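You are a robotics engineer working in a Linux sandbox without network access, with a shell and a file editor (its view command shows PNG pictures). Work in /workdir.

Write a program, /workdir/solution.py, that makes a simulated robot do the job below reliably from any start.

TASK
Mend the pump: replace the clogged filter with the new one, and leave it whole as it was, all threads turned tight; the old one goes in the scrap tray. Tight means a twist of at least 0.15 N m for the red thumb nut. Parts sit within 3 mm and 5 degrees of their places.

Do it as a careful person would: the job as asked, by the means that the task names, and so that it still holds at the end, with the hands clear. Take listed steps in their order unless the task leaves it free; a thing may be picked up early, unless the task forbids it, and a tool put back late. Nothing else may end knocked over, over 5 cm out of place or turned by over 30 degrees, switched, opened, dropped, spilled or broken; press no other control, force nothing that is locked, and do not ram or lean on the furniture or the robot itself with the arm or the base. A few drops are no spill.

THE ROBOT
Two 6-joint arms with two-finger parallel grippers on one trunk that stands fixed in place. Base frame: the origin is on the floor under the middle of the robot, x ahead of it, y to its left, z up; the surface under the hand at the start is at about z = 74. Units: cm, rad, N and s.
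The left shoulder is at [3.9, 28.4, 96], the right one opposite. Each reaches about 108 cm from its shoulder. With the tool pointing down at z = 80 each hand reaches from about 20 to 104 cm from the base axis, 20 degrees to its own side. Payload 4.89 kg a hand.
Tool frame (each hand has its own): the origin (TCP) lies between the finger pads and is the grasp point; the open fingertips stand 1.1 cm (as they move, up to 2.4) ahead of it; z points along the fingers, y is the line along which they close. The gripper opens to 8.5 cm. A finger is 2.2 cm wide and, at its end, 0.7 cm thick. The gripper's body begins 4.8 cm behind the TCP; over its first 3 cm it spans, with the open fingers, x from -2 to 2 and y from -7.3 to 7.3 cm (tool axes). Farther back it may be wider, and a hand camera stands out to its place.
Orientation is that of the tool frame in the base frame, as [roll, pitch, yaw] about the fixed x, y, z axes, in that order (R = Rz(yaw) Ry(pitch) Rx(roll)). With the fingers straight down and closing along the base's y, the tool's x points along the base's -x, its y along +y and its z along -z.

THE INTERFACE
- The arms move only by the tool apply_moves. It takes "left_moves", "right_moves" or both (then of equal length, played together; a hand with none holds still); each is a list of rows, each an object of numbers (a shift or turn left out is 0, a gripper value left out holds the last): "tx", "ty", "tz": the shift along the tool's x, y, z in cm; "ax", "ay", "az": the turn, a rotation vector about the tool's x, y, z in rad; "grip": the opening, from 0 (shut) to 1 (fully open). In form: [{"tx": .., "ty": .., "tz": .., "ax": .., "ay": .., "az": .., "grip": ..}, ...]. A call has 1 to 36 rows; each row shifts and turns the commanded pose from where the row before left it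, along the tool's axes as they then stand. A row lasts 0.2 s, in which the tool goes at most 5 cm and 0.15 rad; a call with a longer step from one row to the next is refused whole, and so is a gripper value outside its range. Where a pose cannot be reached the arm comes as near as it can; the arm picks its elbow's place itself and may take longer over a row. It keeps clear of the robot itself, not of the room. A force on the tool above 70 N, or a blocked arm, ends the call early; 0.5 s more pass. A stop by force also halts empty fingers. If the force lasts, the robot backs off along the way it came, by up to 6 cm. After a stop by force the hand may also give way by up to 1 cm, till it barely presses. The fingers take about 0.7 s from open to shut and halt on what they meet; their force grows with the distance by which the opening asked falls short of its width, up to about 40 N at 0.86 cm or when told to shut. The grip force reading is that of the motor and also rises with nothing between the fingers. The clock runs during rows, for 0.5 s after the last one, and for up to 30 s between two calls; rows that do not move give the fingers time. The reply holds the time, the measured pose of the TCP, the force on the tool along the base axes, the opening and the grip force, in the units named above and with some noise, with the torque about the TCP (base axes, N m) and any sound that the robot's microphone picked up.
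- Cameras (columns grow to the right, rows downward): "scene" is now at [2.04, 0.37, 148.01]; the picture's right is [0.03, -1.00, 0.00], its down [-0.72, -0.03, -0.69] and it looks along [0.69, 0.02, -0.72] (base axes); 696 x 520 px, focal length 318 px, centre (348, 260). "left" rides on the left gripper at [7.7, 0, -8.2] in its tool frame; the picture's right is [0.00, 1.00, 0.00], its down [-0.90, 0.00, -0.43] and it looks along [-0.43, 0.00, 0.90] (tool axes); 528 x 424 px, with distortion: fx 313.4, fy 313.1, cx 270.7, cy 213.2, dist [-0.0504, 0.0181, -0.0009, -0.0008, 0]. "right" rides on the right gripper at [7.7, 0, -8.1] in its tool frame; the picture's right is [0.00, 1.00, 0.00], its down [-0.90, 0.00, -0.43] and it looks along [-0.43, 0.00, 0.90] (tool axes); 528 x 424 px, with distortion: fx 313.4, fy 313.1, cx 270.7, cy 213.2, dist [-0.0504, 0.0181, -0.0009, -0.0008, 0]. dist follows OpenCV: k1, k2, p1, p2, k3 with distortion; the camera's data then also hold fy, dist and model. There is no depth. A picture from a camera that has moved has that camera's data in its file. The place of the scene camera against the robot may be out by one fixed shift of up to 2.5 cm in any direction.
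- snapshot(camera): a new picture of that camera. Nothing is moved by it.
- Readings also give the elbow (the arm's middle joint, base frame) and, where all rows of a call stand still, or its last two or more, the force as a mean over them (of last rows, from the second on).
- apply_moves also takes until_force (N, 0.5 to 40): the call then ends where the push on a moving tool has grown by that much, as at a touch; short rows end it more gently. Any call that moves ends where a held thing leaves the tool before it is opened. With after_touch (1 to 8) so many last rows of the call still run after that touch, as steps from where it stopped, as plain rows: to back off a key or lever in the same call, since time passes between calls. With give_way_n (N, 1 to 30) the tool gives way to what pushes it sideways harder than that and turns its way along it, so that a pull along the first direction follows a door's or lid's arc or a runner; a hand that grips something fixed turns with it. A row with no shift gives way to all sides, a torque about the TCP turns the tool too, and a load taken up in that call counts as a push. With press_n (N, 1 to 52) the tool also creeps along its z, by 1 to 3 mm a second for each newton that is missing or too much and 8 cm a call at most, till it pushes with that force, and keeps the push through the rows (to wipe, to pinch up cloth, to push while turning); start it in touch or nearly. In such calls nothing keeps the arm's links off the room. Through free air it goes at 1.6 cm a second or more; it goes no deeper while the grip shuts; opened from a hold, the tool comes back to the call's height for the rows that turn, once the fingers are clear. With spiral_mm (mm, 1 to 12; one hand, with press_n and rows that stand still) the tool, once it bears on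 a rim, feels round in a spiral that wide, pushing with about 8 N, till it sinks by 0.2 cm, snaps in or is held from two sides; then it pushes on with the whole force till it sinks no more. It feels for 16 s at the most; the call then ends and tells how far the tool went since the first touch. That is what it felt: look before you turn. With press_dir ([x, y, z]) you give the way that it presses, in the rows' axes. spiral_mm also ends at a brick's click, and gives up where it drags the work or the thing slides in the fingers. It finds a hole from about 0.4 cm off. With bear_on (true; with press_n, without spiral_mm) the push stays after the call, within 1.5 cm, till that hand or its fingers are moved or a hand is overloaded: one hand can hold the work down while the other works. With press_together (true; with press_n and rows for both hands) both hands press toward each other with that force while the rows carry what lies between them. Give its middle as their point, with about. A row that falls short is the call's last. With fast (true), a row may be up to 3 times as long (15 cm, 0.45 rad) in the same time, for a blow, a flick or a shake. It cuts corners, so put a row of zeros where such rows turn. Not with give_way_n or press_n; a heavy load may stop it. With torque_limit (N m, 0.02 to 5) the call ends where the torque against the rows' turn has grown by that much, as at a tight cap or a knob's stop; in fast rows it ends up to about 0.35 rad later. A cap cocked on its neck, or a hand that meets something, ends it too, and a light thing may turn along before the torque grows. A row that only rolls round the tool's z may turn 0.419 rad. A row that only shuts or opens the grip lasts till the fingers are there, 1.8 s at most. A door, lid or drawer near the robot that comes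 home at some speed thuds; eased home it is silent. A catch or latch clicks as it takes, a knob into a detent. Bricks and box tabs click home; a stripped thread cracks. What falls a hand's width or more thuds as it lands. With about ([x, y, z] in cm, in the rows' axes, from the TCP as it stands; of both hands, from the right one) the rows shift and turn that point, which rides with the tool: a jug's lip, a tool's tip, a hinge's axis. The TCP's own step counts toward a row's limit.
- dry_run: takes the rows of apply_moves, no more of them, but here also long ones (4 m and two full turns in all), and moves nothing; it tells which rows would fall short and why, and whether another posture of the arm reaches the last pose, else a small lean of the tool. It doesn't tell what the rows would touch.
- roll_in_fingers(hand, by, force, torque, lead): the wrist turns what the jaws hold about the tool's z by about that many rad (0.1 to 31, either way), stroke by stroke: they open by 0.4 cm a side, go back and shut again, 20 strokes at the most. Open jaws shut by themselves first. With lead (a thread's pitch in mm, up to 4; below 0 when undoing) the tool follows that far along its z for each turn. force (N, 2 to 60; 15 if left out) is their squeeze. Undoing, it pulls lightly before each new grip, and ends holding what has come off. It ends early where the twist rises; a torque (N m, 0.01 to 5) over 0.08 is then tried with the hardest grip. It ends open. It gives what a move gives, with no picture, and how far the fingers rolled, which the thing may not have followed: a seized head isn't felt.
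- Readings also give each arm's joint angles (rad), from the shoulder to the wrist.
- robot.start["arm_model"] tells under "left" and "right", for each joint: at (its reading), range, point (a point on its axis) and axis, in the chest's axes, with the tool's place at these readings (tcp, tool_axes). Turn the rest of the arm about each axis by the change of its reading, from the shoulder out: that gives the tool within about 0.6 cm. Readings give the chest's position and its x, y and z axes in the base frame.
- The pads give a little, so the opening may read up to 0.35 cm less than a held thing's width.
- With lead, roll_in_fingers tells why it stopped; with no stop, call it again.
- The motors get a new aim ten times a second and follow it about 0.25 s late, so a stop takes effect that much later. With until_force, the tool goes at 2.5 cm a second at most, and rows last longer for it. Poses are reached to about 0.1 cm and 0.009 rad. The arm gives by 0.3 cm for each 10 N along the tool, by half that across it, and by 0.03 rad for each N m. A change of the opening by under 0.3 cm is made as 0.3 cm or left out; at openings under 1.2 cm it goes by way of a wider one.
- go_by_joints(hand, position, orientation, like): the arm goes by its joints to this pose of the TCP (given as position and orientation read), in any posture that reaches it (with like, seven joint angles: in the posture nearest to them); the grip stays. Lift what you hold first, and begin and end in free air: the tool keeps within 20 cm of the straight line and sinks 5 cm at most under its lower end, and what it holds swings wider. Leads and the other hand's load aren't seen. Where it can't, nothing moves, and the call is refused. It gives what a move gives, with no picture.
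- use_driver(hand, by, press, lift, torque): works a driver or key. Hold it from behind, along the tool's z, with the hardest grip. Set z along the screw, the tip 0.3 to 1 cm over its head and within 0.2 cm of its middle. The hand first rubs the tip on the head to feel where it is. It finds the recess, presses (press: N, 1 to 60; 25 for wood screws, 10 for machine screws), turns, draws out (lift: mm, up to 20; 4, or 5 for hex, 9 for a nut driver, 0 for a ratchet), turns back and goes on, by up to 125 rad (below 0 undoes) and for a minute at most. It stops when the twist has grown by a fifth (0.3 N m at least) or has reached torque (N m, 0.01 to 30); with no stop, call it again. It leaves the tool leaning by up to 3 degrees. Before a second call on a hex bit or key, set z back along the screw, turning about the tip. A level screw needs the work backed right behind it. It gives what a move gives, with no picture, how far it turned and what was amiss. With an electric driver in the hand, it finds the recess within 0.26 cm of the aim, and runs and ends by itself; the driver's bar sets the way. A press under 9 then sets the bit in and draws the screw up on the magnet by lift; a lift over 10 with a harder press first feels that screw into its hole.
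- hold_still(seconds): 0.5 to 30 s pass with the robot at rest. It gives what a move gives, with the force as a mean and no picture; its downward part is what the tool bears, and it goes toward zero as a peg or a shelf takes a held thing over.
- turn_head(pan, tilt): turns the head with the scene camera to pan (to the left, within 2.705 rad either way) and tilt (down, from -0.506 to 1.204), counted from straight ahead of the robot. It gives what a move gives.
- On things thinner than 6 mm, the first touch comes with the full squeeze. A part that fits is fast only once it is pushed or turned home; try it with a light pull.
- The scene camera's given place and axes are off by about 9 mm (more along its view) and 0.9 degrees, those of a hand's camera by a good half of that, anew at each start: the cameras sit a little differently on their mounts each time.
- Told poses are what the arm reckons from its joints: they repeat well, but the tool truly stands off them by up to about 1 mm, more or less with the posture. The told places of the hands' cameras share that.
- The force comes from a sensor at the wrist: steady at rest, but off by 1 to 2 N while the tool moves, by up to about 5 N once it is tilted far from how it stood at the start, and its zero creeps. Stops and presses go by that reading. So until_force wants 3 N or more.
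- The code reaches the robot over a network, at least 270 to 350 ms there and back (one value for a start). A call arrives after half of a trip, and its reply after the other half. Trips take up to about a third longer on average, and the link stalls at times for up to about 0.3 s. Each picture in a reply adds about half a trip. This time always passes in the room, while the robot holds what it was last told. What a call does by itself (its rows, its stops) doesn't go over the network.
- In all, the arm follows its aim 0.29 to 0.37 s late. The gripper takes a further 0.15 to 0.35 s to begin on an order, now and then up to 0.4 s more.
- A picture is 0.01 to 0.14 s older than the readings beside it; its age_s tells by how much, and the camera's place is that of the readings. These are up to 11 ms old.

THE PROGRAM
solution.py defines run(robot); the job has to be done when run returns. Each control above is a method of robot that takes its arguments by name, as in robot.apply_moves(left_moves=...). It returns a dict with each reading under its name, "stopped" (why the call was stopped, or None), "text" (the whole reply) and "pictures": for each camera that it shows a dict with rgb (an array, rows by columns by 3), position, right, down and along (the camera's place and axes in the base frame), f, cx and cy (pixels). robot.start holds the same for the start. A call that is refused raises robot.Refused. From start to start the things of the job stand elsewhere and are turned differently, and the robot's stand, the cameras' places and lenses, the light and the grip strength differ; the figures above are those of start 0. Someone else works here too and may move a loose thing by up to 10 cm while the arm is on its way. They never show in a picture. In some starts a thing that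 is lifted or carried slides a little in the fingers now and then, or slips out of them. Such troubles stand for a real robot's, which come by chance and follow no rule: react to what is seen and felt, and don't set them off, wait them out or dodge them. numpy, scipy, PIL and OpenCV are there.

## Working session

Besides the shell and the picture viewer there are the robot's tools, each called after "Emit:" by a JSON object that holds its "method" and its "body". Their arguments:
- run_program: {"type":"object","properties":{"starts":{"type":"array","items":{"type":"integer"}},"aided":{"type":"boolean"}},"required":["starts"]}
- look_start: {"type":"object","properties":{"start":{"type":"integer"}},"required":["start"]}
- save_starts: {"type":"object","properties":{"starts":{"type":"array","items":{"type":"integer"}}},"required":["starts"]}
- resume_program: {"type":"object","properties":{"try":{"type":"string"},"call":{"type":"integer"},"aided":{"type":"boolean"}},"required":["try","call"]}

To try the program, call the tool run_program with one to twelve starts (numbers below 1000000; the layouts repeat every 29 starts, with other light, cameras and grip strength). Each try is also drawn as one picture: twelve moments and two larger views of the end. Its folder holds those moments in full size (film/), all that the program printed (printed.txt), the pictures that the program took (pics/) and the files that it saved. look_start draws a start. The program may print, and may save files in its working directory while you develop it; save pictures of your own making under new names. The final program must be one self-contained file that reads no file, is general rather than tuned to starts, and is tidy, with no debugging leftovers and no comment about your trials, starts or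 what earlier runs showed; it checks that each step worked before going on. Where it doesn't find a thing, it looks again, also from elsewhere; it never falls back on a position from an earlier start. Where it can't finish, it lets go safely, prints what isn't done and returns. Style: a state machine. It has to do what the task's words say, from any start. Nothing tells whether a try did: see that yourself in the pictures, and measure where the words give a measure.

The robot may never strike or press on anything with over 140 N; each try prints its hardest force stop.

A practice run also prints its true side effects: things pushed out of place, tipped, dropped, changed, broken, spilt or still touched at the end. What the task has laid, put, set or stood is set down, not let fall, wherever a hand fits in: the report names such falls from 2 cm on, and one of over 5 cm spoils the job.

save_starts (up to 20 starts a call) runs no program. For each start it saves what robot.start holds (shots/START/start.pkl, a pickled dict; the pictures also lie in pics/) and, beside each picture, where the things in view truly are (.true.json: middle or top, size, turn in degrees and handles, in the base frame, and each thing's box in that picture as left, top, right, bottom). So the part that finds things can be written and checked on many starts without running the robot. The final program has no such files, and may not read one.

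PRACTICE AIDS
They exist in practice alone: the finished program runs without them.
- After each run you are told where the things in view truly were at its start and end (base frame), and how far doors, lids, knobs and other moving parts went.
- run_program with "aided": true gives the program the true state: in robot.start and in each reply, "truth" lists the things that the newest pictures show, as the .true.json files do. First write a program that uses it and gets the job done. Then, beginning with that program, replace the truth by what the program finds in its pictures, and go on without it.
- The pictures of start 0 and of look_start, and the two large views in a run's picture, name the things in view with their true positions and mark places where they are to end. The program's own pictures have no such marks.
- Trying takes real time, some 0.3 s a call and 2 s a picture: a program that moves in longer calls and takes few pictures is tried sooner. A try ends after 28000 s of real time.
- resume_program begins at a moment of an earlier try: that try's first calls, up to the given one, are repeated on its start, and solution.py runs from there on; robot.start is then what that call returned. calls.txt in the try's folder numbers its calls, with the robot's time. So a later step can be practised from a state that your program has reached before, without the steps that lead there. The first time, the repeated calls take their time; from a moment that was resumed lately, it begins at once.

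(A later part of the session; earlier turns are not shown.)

```bash
cd /workdir && cat src/40_arm.py src/45_bench.py
```

```text
# ---------------------------------------------------------------- the arms

class Blocked(Exception):
    """A move through what should have been free air was stopped."""


class Slipped(Exception):
    """The robot stopped a move because the held thing seemed to leave the fingers."""


class Arm:
    """One arm, worked with its closing line level. The robot's rows are steps from the pose last
    commanded, so that pose (aim, aim_axes) is kept here beside the measured one (place, axes)."""
    UPPER_ARM, FOREARM = 42.5, 39.2
    WRIST_UP, WRIST_BACK, WRIST_ASIDE = 24.2, 10.0, 13.4
    ROLL = 2.9            # how far the wrist rolls either way
    TILTS = (-0.7, 1.2)   # how far the hand can tilt at the table before its camera or its body touches
    WIDE = 8.5
    ROWS = 36

    def __init__(self, robot, side):
        self.robot, self.side, self.sign = robot, side, 1 if side == "left" else -1
        self.base = np.add(robot.start["chest position"], robot.start["arm_model"][side]["point"][0])
        self.mount_error = np.zeros(6)
        self.note(robot.start)
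        self.aim, self.aim_axes, self.tilt = self.place, self.axes, 0.0

    def note(self, reply):
        self.stopped = reply["stopped"] or ""
        self.place = np.array(reply[f"{self.side}_position"], float)
        self.axes = Rotation.from_euler("xyz", reply[f"{self.side}_orientation"]).as_matrix()
        self.push = reply[f"{self.side}_force"][2]
        self.twist = reply[f"{self.side}_wrist_torque"][2]
        self.opening = reply[f"{self.side}_opening"]
        self.grip_force = reply[f"{self.side}_gripper_force"]

    # ---- geometry

    def heading(self, place):
        """The direction of the arm's plane when the TCP is at place."""
        x, y = (place - self.base)[:2]
        return np.arctan2(y, x) + self.sign * np.arcsin(self.WRIST_ASIDE / np.hypot(x, y))

    @property
    def yaw(self):
        heading, (x, y, _) = self.heading(self.aim), self.aim_axes[:, 1]
        return heading + wrapped(np.arctan2(-x, y) - heading)

    def wrist(self, place, axes):
        """The wrist's three joints, from the tool inward."""
        top = place - self.WRIST_UP * axes[:, 2]
        left = turned(self.heading(top) * UP)[:, 1]
        back = top + self.WRIST_BACK * unit(np.cross(left, axes[:, 2]))
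        return top, back, back + self.sign * self.WRIST_ASIDE * left

    def slack(self, place, axes=DOWN):
        """By how much the arm could stretch farther, short of a straight elbow."""
        return self.UPPER_ARM + self.FOREARM - 0.6 - np.linalg.norm(self.wrist(place, axes)[2] - self.base)

    def within_reach(self, place):
        while self.slack(place) < 0:
            place = place + 0.3 * unit(at_height(self.base - place, 0))
        return place

    def clearance(self, place, axes, opening, points):
        """The gap that hand, camera, wrist and forearm leave to points and to the table in that pose."""
        top, back, inner = self.wrist(place, axes)
        if self.slack(place, axes) < 0 or unit(back - top) @ axes[:, 0] < np.cos(self.ROLL + 0.05):
            return -100.0
        span, along = np.linalg.norm(inner - self.base), unit(inner - self.base)
        near = (span ** 2 + self.UPPER_ARM ** 2 - self.FOREARM ** 2) / (2 * span)
        bend = np.sqrt(self.UPPER_ARM ** 2 - near ** 2)
        elbow = self.base + near * along + bend * unit(UP - along[2] * along)
        limbs = [(place + axes @ [0, -5.3, -6.8], place + axes @ [0, 5.3, -6.8], 2.3),
                 (place + axes @ [3, 0, -12], place + axes @ [8.2, 0, -9.3], 3.3),
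                 (place + axes @ [0, 0, -10], top, 4.2), (top, back, 5.5), (back, inner, 5.5), (inner, elbow, 5.0)]
        gaps, local = [3 * (min(back[2], top[2]) - 6.5 - TABLE - BOARD_THICK)], (points - place) @ axes
        for one, other, radius in limbs:
            share = np.clip((points - one) @ (other - one) / np.sum((other - one) ** 2), 0, 1)
            gaps.append(np.linalg.norm(points - one - np.outer(share, other - one), axis=1).min() - radius)
        for box in finger_boxes(opening):
            gaps.append(np.linalg.norm(local - np.clip(local, box.min(axis=0), box.max(axis=0)), axis=1).min())
        return min(gaps)

    # ---- motion

    def follow(self, poses, grips=(), **limits):
        """Go through poses and grips, one a row. Returns False if one of the limits ended the move early."""
        for first in range(0, len(poses), self.ROWS):
            start, rows = self.aim, []
            place, axes = self.aim, self.aim_axes
            for next_place, next_axes in poses[first:first + self.ROWS]:
                step = [*(next_place - place) @ axes, *Rotation.from_matrix(axes.T @ next_axes).as_rotvec()]
                rows.append(dict(zip(("tx", "ty", "tz", "ax", "ay", "az"), np.round(step, 6).tolist())))
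                place, axes = next_place, next_axes
            for row, grip in zip(rows, grips[first:]):
                row["grip"] = float(np.clip(grip / self.WIDE, 0, 1))
            self.note(self.robot.apply_moves(**{f"{self.side}_moves": rows}, **limits))
            if "row's line" in self.stopped:
                way = unit(place - start)
                place = start + way * ((self.place - start) @ way)
            elif self.stopped:
                place, axes = self.place, self.axes
            self.aim, self.aim_axes = place, axes
            if "left the tool" in self.stopped:
                raise Slipped
            if self.stopped and not (limits and "asked" in self.stopped):
                raise Blocked(self.stopped)
            if self.stopped:
                return False
        return True

    def move(self, place, yaw=None, grip=None, step=4.0, tilt=None, **limits):
        """Go straight to place, step cm a row, and roll the wrist to yaw as far as it will go."""
        start, start_yaw, heading = self.aim, self.yaw, self.heading(place)
        tilt = self.tilt = self.tilt if tilt is None else tilt
        turn = np.clip(start_yaw if yaw is None else yaw, heading - self.ROLL, heading + self.ROLL) - start_yaw
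        lean = Rotation.from_matrix(self.aim_axes @ tool_axes(start_yaw, tilt).T).as_rotvec()
        count = int(np.ceil(max(np.linalg.norm(place - start) / step, np.linalg.norm(lean) / 0.1, 1)))
        on_the_way = np.sign(turn) * min(abs(turn), 0.145 * count - np.linalg.norm(lean))
        poses = [(start + share * (place - start),
                  turned((1 - share) * lean) @ tool_axes(start_yaw + share * on_the_way, tilt))
                 for share in np.arange(1, count + 1) / count]
        rolls = np.linspace(on_the_way, turn, int(np.ceil(abs(turn - on_the_way) / (0.14 if tilt else 0.41))) + 1)
        poses += [(place, tool_axes(start_yaw + roll, tilt)) for roll in rolls[1:]]
        return self.follow(poses, [grip] if grip else [], **limits)

    def to_height(self, z, **options):
        return self.move(at_height(self.aim, z), **options)

    def feel_down(self, z, force=4.0, step=0.15):
        """Sink slowly to z. Returns True if the same resistance was met twice on the way."""
        last = np.inf
        while not self.to_height(z, step=step, until_force=force):
            if last - self.place[2] < 0.12:
                return True
            last, step = self.place[2], 0.1
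        return False

    def settle(self, place):
        """Go to place and take out what the joints' friction leaves of a sideways error."""
        self.move(place, step=1.0)
        for _ in range(3):
            if apart(self.place, place) < 0.035:
                break
            self.move(self.aim + at_height(place - self.place, 0))

    def screw(self, turn, step=0.41, **limits):
        """Roll the wrist, anticlockwise from above, and rise as a nut does."""
        rolls = np.linspace(0, turn, int(np.ceil(abs(turn) / step)) + 1)[1:]
        return self.follow([(self.aim + PITCH * roll / (2 * np.pi) * UP, tool_axes(self.yaw + roll)) for roll in rolls],
                           **limits)

    def wait(self, rows=2):
        self.follow([(self.aim, self.aim_axes)] * rows)

    def grip(self, *openings):
        self.follow([(self.aim, self.aim_axes)] * len(openings), openings)

    def look(self):
        view = View(self.robot.snapshot(camera=self.side)["pictures"][self.side], self.mount_error)
        view.hide_fingers(self.place, self.axes, self.opening)
        return view


# ---------------------------------------------------------------- what is known of the bench

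class Bench:
    """Where things were last seen."""

    def __init__(self):
        self.pump = np.array([0.0, 0.0, TABLE + BOARD_THICK])  # where the rod's axis meets the board
        self.stack = [OLD, SCREEN, CAGE, NUT]                  # what is on the rod, from the bottom
        self.loose = {}                                        # the poses of parts that lie about
        self.fallen = set()                                    # parts not yet set down since they fell
        self.tray = self.leaflet = None
        self.overhead = []                                     # views of the whole board

    @property
    def board(self):
        return self.pump[2]

    def in_tray(self, part):
        return bool(self.tray and part in self.loose and self.tray.holds(self.loose[part][:3], part.radius - 0.5))

    def seat(self, part):
        return self.pump + (part.seat + part.face) * UP

    def pose_of(self, part):
        return poses_of(self.seat(part), UP)[0] if part in self.stack else self.loose[part]

    def bodies(self, but=None):
        """Points on the pump and on each part that lies about."""
        bodies = [drum(self.pump + 6.2 * UP, 6.1, 6.2), drum(self.pump + ROD_TOP * UP, 3.0, 5.6)]
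        bodies = [] if but in self.stack else bodies
        for part, pose in self.loose.items():
            points = outline_points(part, pose, 30)[0]
            bodies += [np.concatenate([points, (points[:30] + points[30:60]) / 2])] if part != but else []
        return bodies

    def obstacles(self, but=None):
        things = [thing.points() for thing in (self.leaflet, self.tray) if thing]
        return np.concatenate([self.pump[None], *things, *self.bodies(but)])

    def unobstructed(self, view):
        """The view without the leaflet, whose drawings look like the parts."""
        return view.without([self.leaflet.points()] if self.leaflet else [])

    def candidates(self, view, part, near, reach, tilts):
        """Fits of a part that lies in the tray, on the board, aslant on the board's edge or on the table."""
        for floor, tilt in product((self.board, self.board - BOARD_THICK), tilts):
            rise = part.extent(np.array([np.sin(tilt), 0, np.cos(tilt)]), -UP)
            for seen in lying_fits(view, part, at_height(near, floor + rise), reach, tilt):
                around = seen.place + (part.radius + 1.2) * spokes(36)
                board, same = (view.share(colour, around) for colour in ("teal", part.colour))
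                if self.tray and self.tray.holds(seen.place, 1.0):
                    place = view.on_plane(view.project(seen.place), self.tray.floor + rise * UP)[0]
                    seen = fit_outline(view, part, [*place, *seen.pose[3:]])
                elif board < 0.1 if floor == self.board else board > 0.45:
                    continue
                elif board < 0.9 and seen.in_view > 0.8:
                    aslant = fit_outline(view, part, seen.pose, FREE)
                    seen = aslant if aslant.axis @ seen.axis < 0.995 and aslant.support > seen.support + 0.08 else seen
                if seen.merit > 0.75 + 0.3 * same:
                    yield seen

    def sightings(self, view, part, near, reach, tilts=(0.0,)):
        """The likely fits of a loose part within reach of near."""
        taken = [self.pump] + [pose for other, pose in self.loose.items() if other != part]
        return [seen for seen in self.candidates(self.unobstructed(view), part, near, reach, tilts)
                if seen.sure and min(apart(seen.place, place) for place in taken) > 2.5]

    def sight(self, views, part, near, reach):
        """Look for a loose part within reach of near, and note its pose. Returns whether it was seen."""
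        tilts, reach = ((0.0, *part.falls), min(reach, 5.0)) if part in self.fallen else ((0.0,), reach)
        found = [seen for view in views for seen in self.sightings(view, part, near, reach, tilts)]
        if found:
            self.loose[part] = max(found, key=lambda seen: seen.merit).pose
        return bool(found)

    def leads(self, view, part):
        """Places in a wide view that deserve a closer look, with their promise: where the part's
        outline shows, and patches of its colour and size."""
        tilts = [0.0] + [tilt for tilt in part.falls if tilt != ON_SIDE and part in self.fallen]
        leads = [(seen.merit ** 3, seen.place) for seen in self.sightings(view, part, self.pump, 50, tilts)]
        view, cell = self.unobstructed(view).without(self.bodies()), 0.25
        grid = level_grid(self.pump + part.height / 2 * UP, 60, cell)
        shown = view.shows(grid).astype(np.float32)
        coloured = view.coloured(part.colour, grid) * (1 - view.coloured("teal", grid))
        distance = np.linalg.norm(level_grid(np.zeros(3), 2 * part.radius, cell), axis=-1) / part.radius
        inside, around = (band.astype(np.float32) / band.sum() for band in (distance < 0.9, abs(distance - 1.75) < 0.25))
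        score = (cv2.filter2D(coloured, -1, inside)
                 - 1.5 * cv2.filter2D(coloured, -1, around) / np.maximum(cv2.filter2D(shown, -1, around), 0.05))
        for _ in range(3):
            place = grid[np.unravel_index(score.argmax(), score.shape)]
            leads += [(score.max(), place)] if score.max() > 0.3 else []
            score[np.linalg.norm(grid - place, axis=-1) < 6] = 0
        return leads

    def has_moved(self, view, part):
        """Whether the view shows that a loose part is no longer at its place."""
        face = face_points(part, self.loose[part])
        return view.shows(face).all() and view.share(part.colour, face) < 0.6

    def refresh(self, view, but=None):
        """Follow loose parts that someone has moved."""
        for part, pose in list(self.loose.items()):
            if part != but and self.has_moved(self.unobstructed(view), part):
                self.sight([view], part, pose[:3], STRAY)

    def free_spots(self, radius):
        """Places on the bare board with room for the fingers round a part, the nearest to the pump first."""
        cell = 1.0
        grid = level_grid(self.pump, 30, cell)
        bare = np.max([view.coloured("teal", grid) for view in self.overhead], axis=0)
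        disc = (np.linalg.norm(level_grid(np.zeros(3), radius + 2, cell), axis=-1) <= radius + 2).astype(np.float32)
        spots = grid[cv2.filter2D(bare, -1, disc / disc.sum(), borderType=cv2.BORDER_CONSTANT) > 0.97]
        spots = spots[cKDTree(self.obstacles()[:, :2]).query(spots[:, :2])[0] > radius + 3]
        return spots[np.argsort(np.linalg.norm(spots - self.pump, axis=1))]


# ---------------------------------------------------------------- taking and holding parts

@dataclass
class Grasp:
    """A way to take a part. One that has fallen over is taken across its rim."""
    part: Part
    upright: bool
    yaw: float
    tilt: float = 0.0
    aside: float = 0.0    # how far the fingers stand off its middle, along the tool's x
    gap: float = 0.0      # what the arm leaves to other things
    merit: float = -np.inf

    @property
    def width(self):
        return self.part.width if self.upright else max(self.part.width, 2 * self.part.radius)

    @property
    def opening(self):
        return opening_for(self.width)

    @property
    def axes(self):
        return tool_axes(self.yaw, self.tilt)

    def place(self, pose):
        """Of the TCP in the grip, for the part in that pose."""
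        part, place, axis = self.part, pose[:3] + self.aside * self.axes[:, 0], unit(pose[3:6])
        tips = place + ((part.tips - part.face) * UP if self.upright else 0.9 * self.axes[:, 2] - part.face / 2 * axis)
        tips[2] = max(tips[2], place[2] - part.extent(axis, -UP) + 0.3 + 1.1 * abs(np.sin(self.tilt)))
        return tips - tip_lead(self.width - part.soft * part.squeeze) * self.axes[:, 2]

    def hover(self, pose):
        """Of the TCP, with the open fingers a centimetre over the part."""
        fingers = tip_lead(self.opening) * np.cos(self.tilt) + 1.1 * abs(np.sin(self.tilt))
        return at_height(self.place(pose), pose[2] + self.part.extent(unit(pose[3:6]), UP) + 1.0 + fingers)


@dataclass
class Hold:
    """How a part sits in the fingers: its place and its axis in the tool's frame."""
    place: np.ndarray
    axis: np.ndarray

    @classmethod
    def of(cls, arm, pose):
        centred = np.array([1, 0, 1])  # along y the fingers centre and right it
        return cls((pose[:3] - arm.place) @ arm.axes * centred, unit(pose[3:6] @ arm.axes * centred))

    @property
    def swing(self):
        """The tilt of the tool at which the part stands upright."""
        return np.arctan2(self.axis[0], -self.axis[2])

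    @property
    def askew(self):
        return abs(self.place[0]) > 0.6 or abs(self.swing) > 0.12


def way_down(part, swing):
    """The tilt of the tool that sets a held part down as nearly upright as can be, and the part's tilt then."""
    if abs(swing) < 0.3:
        return 0.0, 0.0
    middle, period = np.mean(Arm.TILTS), 2 * max(part.falls)
    for lie in (0.0, *part.falls):
        wanted = middle + min(wrapped(swing - middle + np.array([-lie, lie]), period), key=abs)
        tilt = float(np.clip(wanted, *Arm.TILTS))
        if abs(wanted - tilt) < (1.3 if part.face < 1 else 0.45):  # from so far off it tips the right way
            break
    return tilt, lie


def room_for(arm, place, yaw, tilt, opening, points):
    """The gap that the arm leaves to points when it tilts above place and comes down to it."""
    gap = arm.clearance(arm.within_reach(place + 14 * UP), tool_axes(yaw), opening, points)
    for rise, lean in [(0, tilt), (2, tilt), (7, tilt)] + ([(11, tilt / 2)] if tilt else []):
        if gap > 0:
            gap = min(gap, arm.clearance(place + rise * UP, tool_axes(yaw, lean), opening, points))
    return gap


def yaws_for(arm, place, count):
    """The present yaw and others that the wrist can take at place, the nearest first."""
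    yaws = arm.heading(place) + np.linspace(-1, 1, count) * (Arm.ROLL - 0.1)
    return sorted([np.clip(arm.yaw, yaws[0], yaws[-1]), *yaws], key=lambda yaw: abs(yaw - arm.yaw))


def best_grasp(arm, part, pose, points, cramped=False):
    """The grasp that leaves room to points, rights a fallen part the most and turns the wrist the least.
    Where it is cramped, the hand may also tilt a little or take the part off its middle."""
    axis, heading = unit(pose[3:6]), arm.heading(pose[:3])
    upright, yaws = axis[2] > 0.8, yaws_for(arm, pose[:3], 37)
    if abs(axis[2]) < 0.8:
        yaws = heading + wrapped(np.arctan2(axis[1], axis[0]) - heading + np.array([0, np.pi]))
    best = Grasp(part, upright, arm.yaw)
    tilts = (-0.7, -0.35, 0.0, 0.6, 1.2) if not upright else (0.0, -0.35, 0.35) if cramped else (0.0,)
    asides = np.array([0, -0.2, 0.2, -0.3, 0.3, -0.38, 0.38]) * part.width if cramped else (0.0,)
    for yaw, tilt, aside in product(yaws, tilts, asides):
        grasp = Grasp(part, upright, np.clip(yaw, heading - Arm.ROLL, heading + Arm.ROLL), tilt, aside)
        grasp.gap = room_for(arm, grasp.place(pose), grasp.yaw, tilt, grasp.opening, points) - 0.5 * abs(tilt)
        x, _, z = axis @ grasp.axes
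        end_tilt, lie = (0.0, 0.0) if upright else way_down(part, np.arctan2(x, -z))
        awkward = 0.1 * abs(yaw - arm.yaw) + 0.5 * max(abs(yaw - heading) - 2.4, 0)
        grasp.merit = (10 * min(grasp.gap, 0.5) + min(grasp.gap, 3.0) - 3 * abs(aside) - awkward
                       - 2 * lie - abs(end_tilt) - 0.5 * abs(tilt))
        best = max(best, grasp, key=lambda option: (option.gap > 0.1, option.merit))
    return best
```

```bash
cd /workdir && sed -n 1,320p src/50_mender.py
```

```text
# ---------------------------------------------------------------- the state machine

class Mender:
    CRUISE, HIGH, REST = 17.0, 30.0, 34.0   # heights of the TCP above the board
    STROKE = 1.8 * np.pi                    # nine lobes, so that the pads meet the same flats again
    TIGHT = 0.15
    PATIENCE = 24                           # how often a state may be entered for one part

    def __init__(self, robot):
        self.robot, self.bench = robot, Bench()
        self.arms = [Arm(robot, side) for side in ("left", "right")]
        self.arm = self.main = self.arms[0]   # the arm at work, and the one that does the fine work
        self.scene = None
        self.part = self.hold = None
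        self.nut_seat = None                  # the height at which the seated nut shows
        self.twist = 0.0
        self.visits = Counter()

    def run(self):
        state = self.survey
        while state:
            self.visits[state, self.part] += 1
            if self.visits[state, self.part] > self.PATIENCE:
                state = self.give_up
            try:
                state = state()
            except Slipped:
                state = self.carry if self.hold else self.back_off
            except (Blocked, self.robot.Refused):
                state = self.back_off

    # ---- states: getting to know the bench

    def survey(self):
        """Find the pump roughly and pick the arm on the side away from the tray, where the spare lies."""
        bench = self.bench
        for arm in self.arms:
            self.rest(arm)
        self.scene = self.scene_view()
        attempt = self.visits[self.survey, None]
        for view in self.overviews(skip_scene=attempt > 1) if attempt < 5 else ():
            nut = find_nut(view, TABLE + BOARD_THICK + ROD_TOP)
            if nut is not None:
                bench.pump = nut - ROD_TOP * UP
                tray = find_tray([view], bench.pump, 35)
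                middle = bench.pump + 0.5 * (bench.pump - tray.floor) if tray else bench.pump
                self.main = max(self.arms, key=lambda arm: arm.slack(middle))
                self.use(self.main)
                return self.gauge
        return self.give_up

    def gauge(self):
        """Calibrate the main hand's camera on the pump, and feel for the height of the cage."""
        arm, bench, views = self.arm, self.bench, []
        top = bench.seat(CAGE)
        arm.mount_error[:] = 0
        for height, yaws in ((self.HIGH, (-2.1, 0.0, 2.1)), (self.CRUISE, (2.1, 0.0, -2.1))):
            for yaw in yaws:
                arm.move(arm.within_reach(top + (height - NUT.seat) * UP), yaw, Arm.WIDE)
                views.append(arm.look())
            top = calibrate(views, top)
            if top is None:
                return self.survey
        lead = tip_lead(NUT.opening)
        arm.move(top + (lead + 2.6) * UP, grip=NUT.opening)
        if not arm.feel_down(top[2] + lead - 2.6):
            return self.survey
        bench.pump = at_height(top, arm.place[2] - lead - NUT.seat - 0.06)
        arm.mount_error[3:] += (bench.seat(CAGE) - top) @ views[0].told_axes
        arm.to_height(arm.aim[2] + NUT.tips)
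        bench.overhead = views[:3]
        return self.take_stock

    def take_stock(self):
        """Find the leaflet, the tray and the new filter in the views from above."""
        bench, views = self.bench, list(self.bench.overhead)
        nut = find_nut(self.scene, bench.board + ROD_TOP)
        if nut is not None and apart(nut, bench.pump) < 8:
            self.scene.mount_error[3:] += at_height(bench.pump - nut, 0) @ self.scene.told_axes
            views.append(self.scene)
        bench.leaflet = find_leaflet(views, bench.pump, bench.board - BOARD_THICK)
        bench.tray = find_tray([bench.unobstructed(view) for view in bench.overhead], bench.pump, 40)
        bench.sight(bench.overhead, NEW, bench.pump, 45)
        return self.choose

    def search(self):
        """Look over the table from several places for the tray or a missing part, and closely at what may be it."""
        bench, tried = self.bench, []
        part = next(iter(self.missing()), None) if bench.tray else None
        if not self.hold:
            self.use(self.main)
        for aside in (0, 22, -22):
            views = self.look_round(bench.pump + [0, aside * self.arm.sign, self.HIGH])
            if not part:
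                bench.tray = find_tray([bench.unobstructed(view) for view in views], bench.pump, 45)
                if bench.tray:
                    return self.carry if self.hold else self.choose
                continue
            for _, lead in sorted((lead for view in views for lead in bench.leads(view, part)), key=lambda lead: -lead[0]):
                if all(apart(lead, other) > 2.5 for other in tried):
                    tried.append(lead)
                    if self.look_closely(part, lead):
                        return self.choose
        return self.choose if part and self.look_closely(part, bench.tray.floor) else self.give_up

    def choose(self):
        """Name the next part to move. What has fallen is taken up first, even if it fell into its place."""
        bench = self.bench
        if self.missing() or not bench.tray:
            return self.search
        if bench.fallen:
            self.part = next(iter(bench.fallen))
        elif OLD in bench.stack or NUT in bench.stack:
            self.part = bench.stack[-1]
        else:
            self.part = WHOLE[len(bench.stack)] if bench.in_tray(OLD) else OLD
        if NUT in bench.stack:
            return self.unscrew if OLD in bench.stack else self.screw
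        return self.fetch

    # ---- states: moving a part

    def fetch(self):
        """Look at the part from above and from close by, and grip it."""
        part, bench = self.part, self.bench
        pose = bench.pose_of(part)
        arm, grasp = self.approach(part, pose)
        if grasp.gap < 0.1:
            return self.hemmed_in
        self.use(arm)
        if not arm.mount_error.any():
            return self.align_helper
        self.travel(at_height(grasp.hover(pose), bench.board + self.CRUISE), grasp.yaw, grasp.opening)
        for reach in () if part in bench.stack else (STRAY,) if grasp.tilt else (STRAY, 1.0):
            view = arm.look()
            bench.refresh(view, but=part)
            if not bench.sight([view], part, pose[:3], reach) and (reach == STRAY or bench.has_moved(view, part)):
                return self.look_again
            change = (bench.loose[part] - pose)[:6] * [1, 1, 0.3, 5, 5, 5]
            if np.linalg.norm(change) > np.clip(grasp.gap / 2, 0.3, 1.5) + 0.1 * self.visits[self.fetch, part]:
                return self.fetch
            pose = bench.loose[part]
            if grasp.tilt:
                arm.move(grasp.place(pose) + 7 * UP, tilt=grasp.tilt)
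            arm.move(grasp.hover(pose))
        if part in bench.stack:
            arm.move(grasp.hover(pose))
        place = grasp.place(pose)
        if arm.feel_down(place[2], step=0.4):
            if arm.place[2] > place[2] + 0.6:
                return self.back_off
            arm.to_height(arm.aim[2] + 0.4)
        if not self.close_on(grasp.width):
            if part in bench.fallen and part in bench.stack:
                bench.stack.remove(part)
            return self.back_off
        self.hold = Hold.of(arm, pose)
        if grasp.aside:
            arm.move(arm.aim + np.sign(grasp.aside) * (part.radius + 2) * grasp.axes[:, 0] + 0.1 * UP, step=0.4)
        return self.carry

    def look_again(self):
        """The part is not where it was: look round that place before searching everywhere."""
        place = self.bench.loose.pop(self.part)[:3]
        return self.fetch if self.look_closely(self.part, place, turn=1.5) else self.search

    def hemmed_in(self):
        """There seems to be no room for the fingers round the part."""
        bench = self.bench
        if self.part is OLD and bench.in_tray(OLD):
            bench.fallen.discard(OLD)
            return self.choose
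        return self.look_again if self.part in bench.loose and self.visits[self.hemmed_in, self.part] < 4 else self.give_up

    def align_helper(self):
        """Set the second hand's camera by what it sees of the pump."""
        arm, bench = self.arm, self.bench
        part = bench.stack[-1] if bench.stack else PLATE
        self.travel(bench.pump + self.CRUISE * UP, np.sin(self.visits[self.align_helper, self.part] - 1), Arm.WIDE)
        view = arm.look()
        fits = [locate(view, part, bench.seat(part) + rise * UP, 2.5, SHIFTED) for rise in (0, -1, 1)]
        if not any(fits):
            return self.align_helper
        seen = max(filter(None, fits), key=lambda fit: fit.support)
        arm.mount_error[3:] += (bench.seat(part) - seen.place) @ view.told_axes
        return self.fetch

    def carry(self):
        """Lift the part, see that it has come along, and send it on its way."""
        arm, part, bench = self.arm, self.part, self.bench
        self.rise(arm, step=1.0 if part in bench.stack else 2.5)
        bench.loose.pop(part, None)
        if part in bench.stack:
            bench.stack.remove(part)
        if not self.check_hold():
            return self.lost
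        if part is OLD and abs(self.hold.swing) < 0.45:
            return self.scrap if bench.tray else self.search
        due = bench.in_tray(OLD) and part is WHOLE[len(bench.stack)]
        return self.thread if due and arm is self.main and not self.hold.askew else self.park

    def park(self):
        """Set the part down on a bare spot of the board; with the hand tilted, if that rights it."""
        arm, part, bench = self.arm, self.part, self.bench
        tilt, _ = way_down(part, self.hold.swing)
        spot, yaw = self.free_spot(tilt)
        if spot is None:
            return self.give_up
        self.travel(spot + self.CRUISE * UP, yaw)
        view = self.check_hold()
        if not view:
            return self.lost
        bench.refresh(view)
        room = np.concatenate([spot + radius * spokes(24) for radius in np.arange(1, part.radius + 2.5, 0.5)])
        if (sum(view.coloured(colour, room).mean() for colour in ("red", "yellow")) > 0.02
                or any(apart(spot, pose) < part.radius + other.radius + 1 for other, pose in bench.loose.items())):
            bench.overhead = [old.without([room]) for old in bench.overhead]
            return self.park
        if tilt or self.hold.askew:
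            middle = tool_axes(yaw, tilt) @ (self.hold.place - part.face / 2 * self.hold.axis)
            arm.move(at_height(spot - middle, bench.board + 10), tilt=tilt)
        return self.set_down(bench.board)

    def scrap(self):
        """Set the clogged filter down in the middle of the tray."""
        arm, bench = self.arm, self.bench
        floor, way = bench.tray.floor, self.way_to_tray(arm)
        if not way:
            return self.park
        self.travel(*way)
        view = self.check_hold()
        if not view:
            return self.lost
        seen = find_tray([bench.unobstructed(view)], at_height(floor, bench.board), STRAY)
        if apart(seen.floor, floor) > 1.0 if seen else view.share("teal", floor + 4 * spokes(24)) > 0.2:
            bench.tray = seen
            return self.carry
        return self.set_down(floor[2])

    def thread(self):
        """Lower the part over the rod to its seat; where it catches, try a little to each side."""
        arm, part, bench = self.arm, self.part, self.bench
        self.travel(bench.pump + self.CRUISE * UP, 1.5 if part is NUT and arm.yaw < 0 else arm.yaw)
        entry = bench.pump + (ROD_TOP + 0.3) * UP
        goal = bench.board + (ROD_TOP - NUT_SINKS if part is NUT else part.seat)
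        for aside in [np.zeros(3), *(0.13 * spokes(4)), *(0.26 * spokes(6))]:
            if not self.check_hold():
                return self.lost
            if self.hold.askew:
                break
            arm.move(at_height(entry + aside - self.held(part.bore), arm.aim[2]))
            arm.settle(entry + aside - self.held(part.bore))
            z = goal - self.held(0)[2]
            arm.feel_down(z - 0.25, 4.0 if part.soft else 6.0, 0.2)
            if arm.place[2] < z + 0.22 and self.pinched():
                return self.seat
            arm.to_height(entry[2] - self.held(part.bore)[2])
        arm.to_height(bench.board + self.CRUISE)
        return self.park

    def seat(self):
        """Let go of the part on the rod, the nut after its first turn, and see that it sits right."""
        arm, part, bench = self.arm, self.part, self.bench
        if part is NUT:
            arm.screw(arm.heading(arm.aim) - self.STROKE / 2 - arm.yaw, 0.25, torque_limit=0.2)
        self.let_go()
        bench.fallen.discard(part)
        if part is not NUT:
            arm.to_height(bench.seat(NUT)[2] + 2.0)
            seen = locate(arm.look(), part, bench.seat(part), 0.4)
            if not seen:
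                return self.lost
            if part is not SCREEN and apart(seen.place, bench.pump) < 0.3:
                bench.pump[:2] = seen.place[:2]
        bench.stack.append(part)
        return self.choose

    def lost(self):
        """The part is not in the fingers: see whether it is on the rod, else search for it."""
        arm, part, bench = self.arm, self.part, self.bench
        self.hold = None
        bench.fallen.add(part)
        self.travel(bench.pump + self.CRUISE * UP, arm.yaw, Arm.WIDE)
        view = arm.look()
        if any(locate(view, part, bench.seat(part) + rise * UP, 0.6, FREE) for rise in (0, 0.6, 1.3)):
            bench.stack.append(part)
        return self.choose

    # ---- states: the nut

    def unscrew(self):
        """One stroke that undoes the nut; once it should be free, a light pull tells whether it is."""
        arm, strokes = self.arm, self.visits[self.unscrew, NUT]
        rise = self.straddle_nut(-self.STROKE / 2)
        if rise is None:
            return self.back_off
        unloaded = arm.push
        arm.grip(0.0 if rise < 0.05 else NUT.width - NUT.squeeze)
        arm.screw(self.STROKE)
        if strokes * self.STROKE / (2 * np.pi) * PITCH < NUT_TRAVEL:
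            return self.unscrew
        arm.to_height(arm.aim[2] + 0.35, step=0.1)
        arm.wait()
        if arm.push < unloaded - 2.0:
            arm.to_height(arm.aim[2] - 0.35, step=0.1)
            return self.unscrew
        self.hold = Hold.of(arm, np.append(arm.place - NUT.grip_height * UP, UP))
        return self.carry

    def screw(self):
        """One stroke that runs the nut down, slowly where it may meet the cage."""
        arm = self.arm
        rise = self.straddle_nut(self.STROKE / 2)
        if rise is None:
            return self.back_off
        arm.grip(NUT.width - NUT.squeeze)
        if rise > 0.25:
            arm.screw(-self.STROKE, torque_limit=0.25)
            return self.screw
        return self.screw if arm.screw(-self.STROKE, 0.16, torque_limit=self.TIGHT) else self.tighten
```

```bash
cd /workdir && sed -n 321,600p src/50_mender.py
```

```text
    def tighten(self):
        """With the hardest grip, turn on in small steps till the wrist feels about twice the twist asked for."""
        arm = self.arm
        lobe = np.pi / 5
        arm.grip(NUT.opening)
        arm.move(arm.aim, arm.yaw + (arm.heading(arm.aim) + Arm.ROLL - arm.yaw) // lobe * lobe)
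        unloaded = []
        for _ in range(4):
            arm.wait()
            unloaded.append(arm.twist)
        arm.grip(0.0)
        twists = []
        while len(twists) < 30 and self.twist < 1.9 * self.TIGHT:
            arm.screw(-0.07)
            twists.append(arm.twist - np.mean(unloaded))
            self.twist = max(self.twist, sum(twists[-3:]) / 3)
            if len(twists) > 5 and self.twist < 0.4 * self.TIGHT:
                break
        arm.grip(NUT.opening)
        return self.inspect if self.twist > 1.3 * self.TIGHT else self.screw

    # ---- states: the end

    def inspect(self):
        """See that the nut sits as low as it did at first."""
        arm = self.arm
        rise = self.straddle_nut(arm.yaw - arm.heading(arm.aim))
        if rise is None or rise > 0.25:
            self.twist = 0.0
            return self.give_up
        return self.retire

    def retire(self):
        self.rest(self.arm)
        print(f"The pump is mended; the nut was tightened with {self.twist:.2f} N m.")

    def back_off(self):
        """Something was not as expected: go up, and begin the step again."""
        arm = self.arm
        with suppress(Blocked, Slipped, self.robot.Refused):
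            if not self.hold and arm.grip_force > 1:
                self.let_go()
            self.rise(arm)
        return self.carry if self.hold else self.choose if self.bench.overhead else self.survey

    def give_up(self):
        """Set down what is held, clear the hands and tell what is left to do."""
        bench = self.bench
        with suppress(Blocked, Slipped, self.robot.Refused):
            if self.hold:
                spot, yaw = self.free_spot(0.0)
                if spot is not None:
                    self.travel(spot + self.CRUISE * UP, yaw)
                self.arm.feel_down(bench.board - BOARD_THICK, step=0.4)
        with suppress(Blocked, Slipped, self.robot.Refused):
            self.let_go()
            self.rest(self.arm)
        undone = [f"the {part.name} is not on the pump" for part in WHOLE if part not in bench.stack]
        if not bench.in_tray(OLD):
            undone.append("the clogged filter is not in the scrap tray")
        print("Not done:", "; ".join(undone + ["the nut is not known to be seated and tight"]))

    # ---- looking

    def scene_view(self):
        return View(self.robot.snapshot(camera="scene")["pictures"]["scene"], np.zeros(6))

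    def overviews(self, skip_scene):
        """Views of the table: by the head, by each hand from high up, and by the head turned aside."""
        if not skip_scene:
            yield self.scene
        for arm in self.arms:
            self.use(arm)
            arm.move(np.array([68.0, 10.0 * arm.sign, TABLE + BOARD_THICK + self.REST]), 0.0, Arm.WIDE)
            yield arm.look()
        for pan in (0.6, -0.6, 0.0):
            self.robot.turn_head(pan=pan, tilt=0.75)
            yield self.scene_view()

    def look_round(self, place):
        """Views to three sides by the working hand from that place."""
        views = []
        for yaw in np.array([2.1, 0.0, -2.1]) * (1 if self.arm.yaw > 0 else -1):
            self.travel(self.arm.within_reach(place), yaw, None if self.hold else Arm.WIDE)
            views.append(self.without_held(self.arm.look()))
        return views

    def look_closely(self, part, place, turn=0.0):
        """Look for a part from as low over place as there is room, the wrist turned by about turn."""
        arm, bench, points = self.arm, self.bench, self.bench.obstacles()
        yaws = sorted(yaws_for(arm, place, 9), key=lambda yaw: abs(abs(yaw - arm.yaw) - turn))
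        for height, yaw in product((self.CRUISE, self.HIGH), yaws):
            above = arm.within_reach(at_height(place, bench.board + height))
            if apart(above, arm.base) > 30 and room_for(arm, above, yaw, 0.0, Arm.WIDE, points) > 2:
                self.travel(above, yaw, Arm.WIDE)
                return bench.sight([arm.look()], part, place, STRAY)
        return False

    def missing(self):
        known = [*self.bench.stack, *self.bench.loose, self.hold and self.part]
        return [part for part in (OLD, *WHOLE) if part not in known]

    def without_held(self, view):
        """A view by the working hand, with what it holds blanked out."""
        if not self.hold:
            return view
        pose = poses_of(self.arm.place + self.held(self.part.face), self.arm.axes @ self.hold.axis)[0]
        return view.without([outline_points(replace(self.part, radius=self.part.radius + 0.3), pose, 30)[0]])

    def check_hold(self):
        """Note whether the part has slid in the fingers. Returns the view, or None if the part is gone."""
        if not self.pinched():
            return None
        arm, part, view = self.arm, self.part, self.arm.look()
        if part.soft:
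            part = replace(part, squash=tuple(arm.axes[:, 1] * (1 - arm.opening / part.width)))
        seen = abs(self.hold.swing) < 0.45 and abs(self.hold.place[0]) < 1 and find_held(view, part)
        if seen:
            shift, sight_line = seen.place - arm.place - self.held(part.face), unit(seen.place - view.place)
            if np.linalg.norm(np.cross(shift, sight_line)) > 0.16 or abs(shift @ sight_line) > 0.9 or seen.tilt > 0.12:
                self.hold = Hold.of(arm, seen.pose)
        return self.without_held(view)

    def pinched(self):
        """Whether the fingers bear on something. A soft part's slight force is read twice if need be."""
        if 0.2 < self.arm.grip_force < 1.0:
            self.arm.wait()
        return self.arm.grip_force >= 1.0

    def held(self, height):
        """From the TCP to the point of the held part's axis at that height above its foot."""
        return self.arm.axes @ (self.hold.place + (height - self.part.face) * self.hold.axis)

    # ---- choosing a way

    def way_to_tray(self, arm):
        """The place and the yaw from which that arm can lower the clogged filter into the tray, or None."""
        bench, floor = self.bench, self.bench.tray.floor
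        above = arm.within_reach(at_height(floor, bench.board + self.CRUISE))
        grasp = best_grasp(arm, OLD, poses_of(at_height(above, floor[2] + OLD.face), UP)[0], bench.obstacles(but=OLD))
        return (above, grasp.yaw) if apart(above, floor) < 1.2 and grasp.gap > 0.3 else None

    def finisher(self, part):
        """The arm that is to take a part to its place."""
        arms = sorted(self.arms, key=lambda arm: arm is not self.main)
        return next((arm for arm in arms if part is not OLD or self.way_to_tray(arm)), self.main)

    def approach(self, part, pose):
        """The arm and the grasp for a part: the arm that finishes with it, unless the other does better."""
        choices, finisher = [], self.finisher(part)
        for cramped in (False, True):
            for arm in self.arms:
                grasp = best_grasp(arm, part, pose, self.bench.obstacles(but=part), cramped)
                merit = (min(grasp.gap, 0.8) if grasp.upright else grasp.merit / 10) + 0.4 * (arm is finisher)
                choices.append(((grasp.gap > 0.1, merit), (arm, grasp)))
            (feasible, _), best = max(choices, key=lambda choice: choice[0])
            if feasible or part in self.bench.stack:
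                break
        return best

    def free_spot(self, tilt):
        """The nearest place on the board, and the yaw, at which the held part can be set down with the
        hand so tilted, and be taken up by the arm that finishes with it."""
        arm, part, points, finisher = self.arm, self.part, self.bench.obstacles(), self.finisher(self.part)

        def free_yaw(one, lean):
            roomy = (yaw for yaw in yaws_for(one, spot, 19)
                     if room_for(one, spot + 2.7 * UP, yaw, lean, opening_for(2 * part.radius), points) > margin)
            return next(roomy, None) if one.slack(spot + self.CRUISE * UP) > 1 else None

        for margin, spot in product((2.5, 1.0), self.bench.free_spots(part.radius)[::5 if tilt else 2]):
            if free_yaw(finisher, 0.0) is not None and (yaw := free_yaw(arm, tilt)) is not None:
                return spot, yaw
        return None, None

    # ---- moving

    def use(self, arm):
        if arm is not self.arm:
            self.rest(self.arm)
        self.arm = arm

    def rest(self, arm):
        """Take a hand up, over the leaflet and out to its side."""
        z = self.bench.board + self.REST
        self.rise(arm)
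        arm.move(arm.within_reach(at_height(arm.aim, max(z, arm.aim[2]))))
        arm.move(np.array([50.0, 42.0 * arm.sign, z]), 0.0, Arm.WIDE)

    def rise(self, arm, step=4.0):
        """Take a hand straight up to cruising height, and point it down."""
        z = self.bench.board + self.CRUISE
        if arm.tilt:
            arm.to_height(max(arm.aim[2], self.bench.board + 10), step=step)
        if arm.tilt or arm.aim[2] < z - 0.1:
            arm.move(arm.within_reach(at_height(arm.aim, max(z, arm.aim[2]))), step=step, tilt=0.0)

    def travel(self, place, yaw, grip=None):
        """Go up, over and down to place, at cruising height or as much higher as clears everything."""
        arm, points = self.arm, self.bench.obstacles()
        self.rise(arm)
        for z in self.bench.board + np.linspace(self.CRUISE, self.REST, 7):
            start, end = (arm.within_reach(at_height(spot, max(z, spot[2]))) for spot in (arm.aim, place))
            if all(arm.clearance(spot, tool_axes(roll), arm.opening, points) > 2
                   for spot, roll in product(np.linspace(start, end, 8), np.linspace(arm.yaw, yaw, 5))):
                break
        if np.linalg.norm(start - arm.aim) > 0.1:
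            arm.move(start)
        arm.move(end, yaw, grip)
        if np.linalg.norm(end - place) > 0.1:
            arm.move(arm.within_reach(place))

    def close_on(self, width):
        """Grip the part. Returns whether the fingers have come to rest on it; on a soft one they may
        spring to and fro for a while, which the robot takes for a slip."""
        arm, part = self.arm, self.part
        asked = width - part.squeeze
        if not part.soft:
            arm.grip(asked)
            return self.pinched() and arm.opening < width + 0.4
        with suppress(Slipped):
            arm.grip(*np.linspace(width + 0.25, asked, 5))
        steady = 0
        for _ in range(10):
            steady += 1
            try:
                arm.grip(asked, asked)
            except Slipped:
                steady = 0
            steady *= abs(arm.opening - asked) < 0.3 and 1 <= arm.grip_force < 7
            if steady == 2:
                return True
        return False

    def let_go(self):
        arm, self.hold = self.arm, None
        with suppress(Slipped):
            arm.grip(opening_for(max(arm.opening, self.part.width if self.part else 0)))

    def set_down(self, floor):
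        """Lower the held part till it stands, let go, and see where it lies. Returns the next state."""
        arm, part, bench = self.arm, self.part, self.bench
        z = floor + part.extent(arm.axes @ self.hold.axis, -UP) - self.held(part.face)[2]
        arm.to_height(z + 3.0, step=3.0)
        if not arm.feel_down(z - 2.0, step=0.3) or arm.place[2] > z + 2.0 or not self.pinched():
            return self.back_off
        place = arm.place + self.held(part.face)
        self.let_go()
        self.rise(arm)
        if not bench.sight([arm.look()], part, place, 5.0):
            bench.fallen.add(part)
        elif unit(bench.loose[part][3:6])[2] > 0.8:
            bench.fallen.discard(part)
        return self.choose

    def straddle_nut(self, roll):
        """Open the fingers round the nut, the wrist rolled by roll from its middle. Returns how far
        the nut has risen from its seat, or None if it is not seen."""
        arm, seat = self.arm, self.bench.seat(NUT)
        yaw = arm.heading(seat) + roll
        if apart(arm.aim, seat) > 0.5:
            self.travel(at_height(seat, self.bench.board + self.CRUISE), yaw)
        if abs(arm.opening - NUT.opening) > 0.3:
            arm.grip(NUT.opening)
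        arm.move(at_height(seat, arm.aim[2]), yaw)
        guess = min(arm.place[2] - NUT.grip_height, seat[2] + NUT_TRAVEL)
        seen = locate(arm.look(), NUT, at_height(seat, guess), 0.5, SHIFTED)
        if not seen:
            return None
        self.nut_seat = self.nut_seat or seen.place[2]
        rise = seen.place[2] - self.nut_seat
        z = seat[2] + np.clip(rise, 0, NUT_TRAVEL) + NUT.grip_height
        if abs(z - arm.aim[2]) > 0.08:
            arm.to_height(z, step=0.5)
        return rise


def run(robot):
    Mender(robot).run()
```

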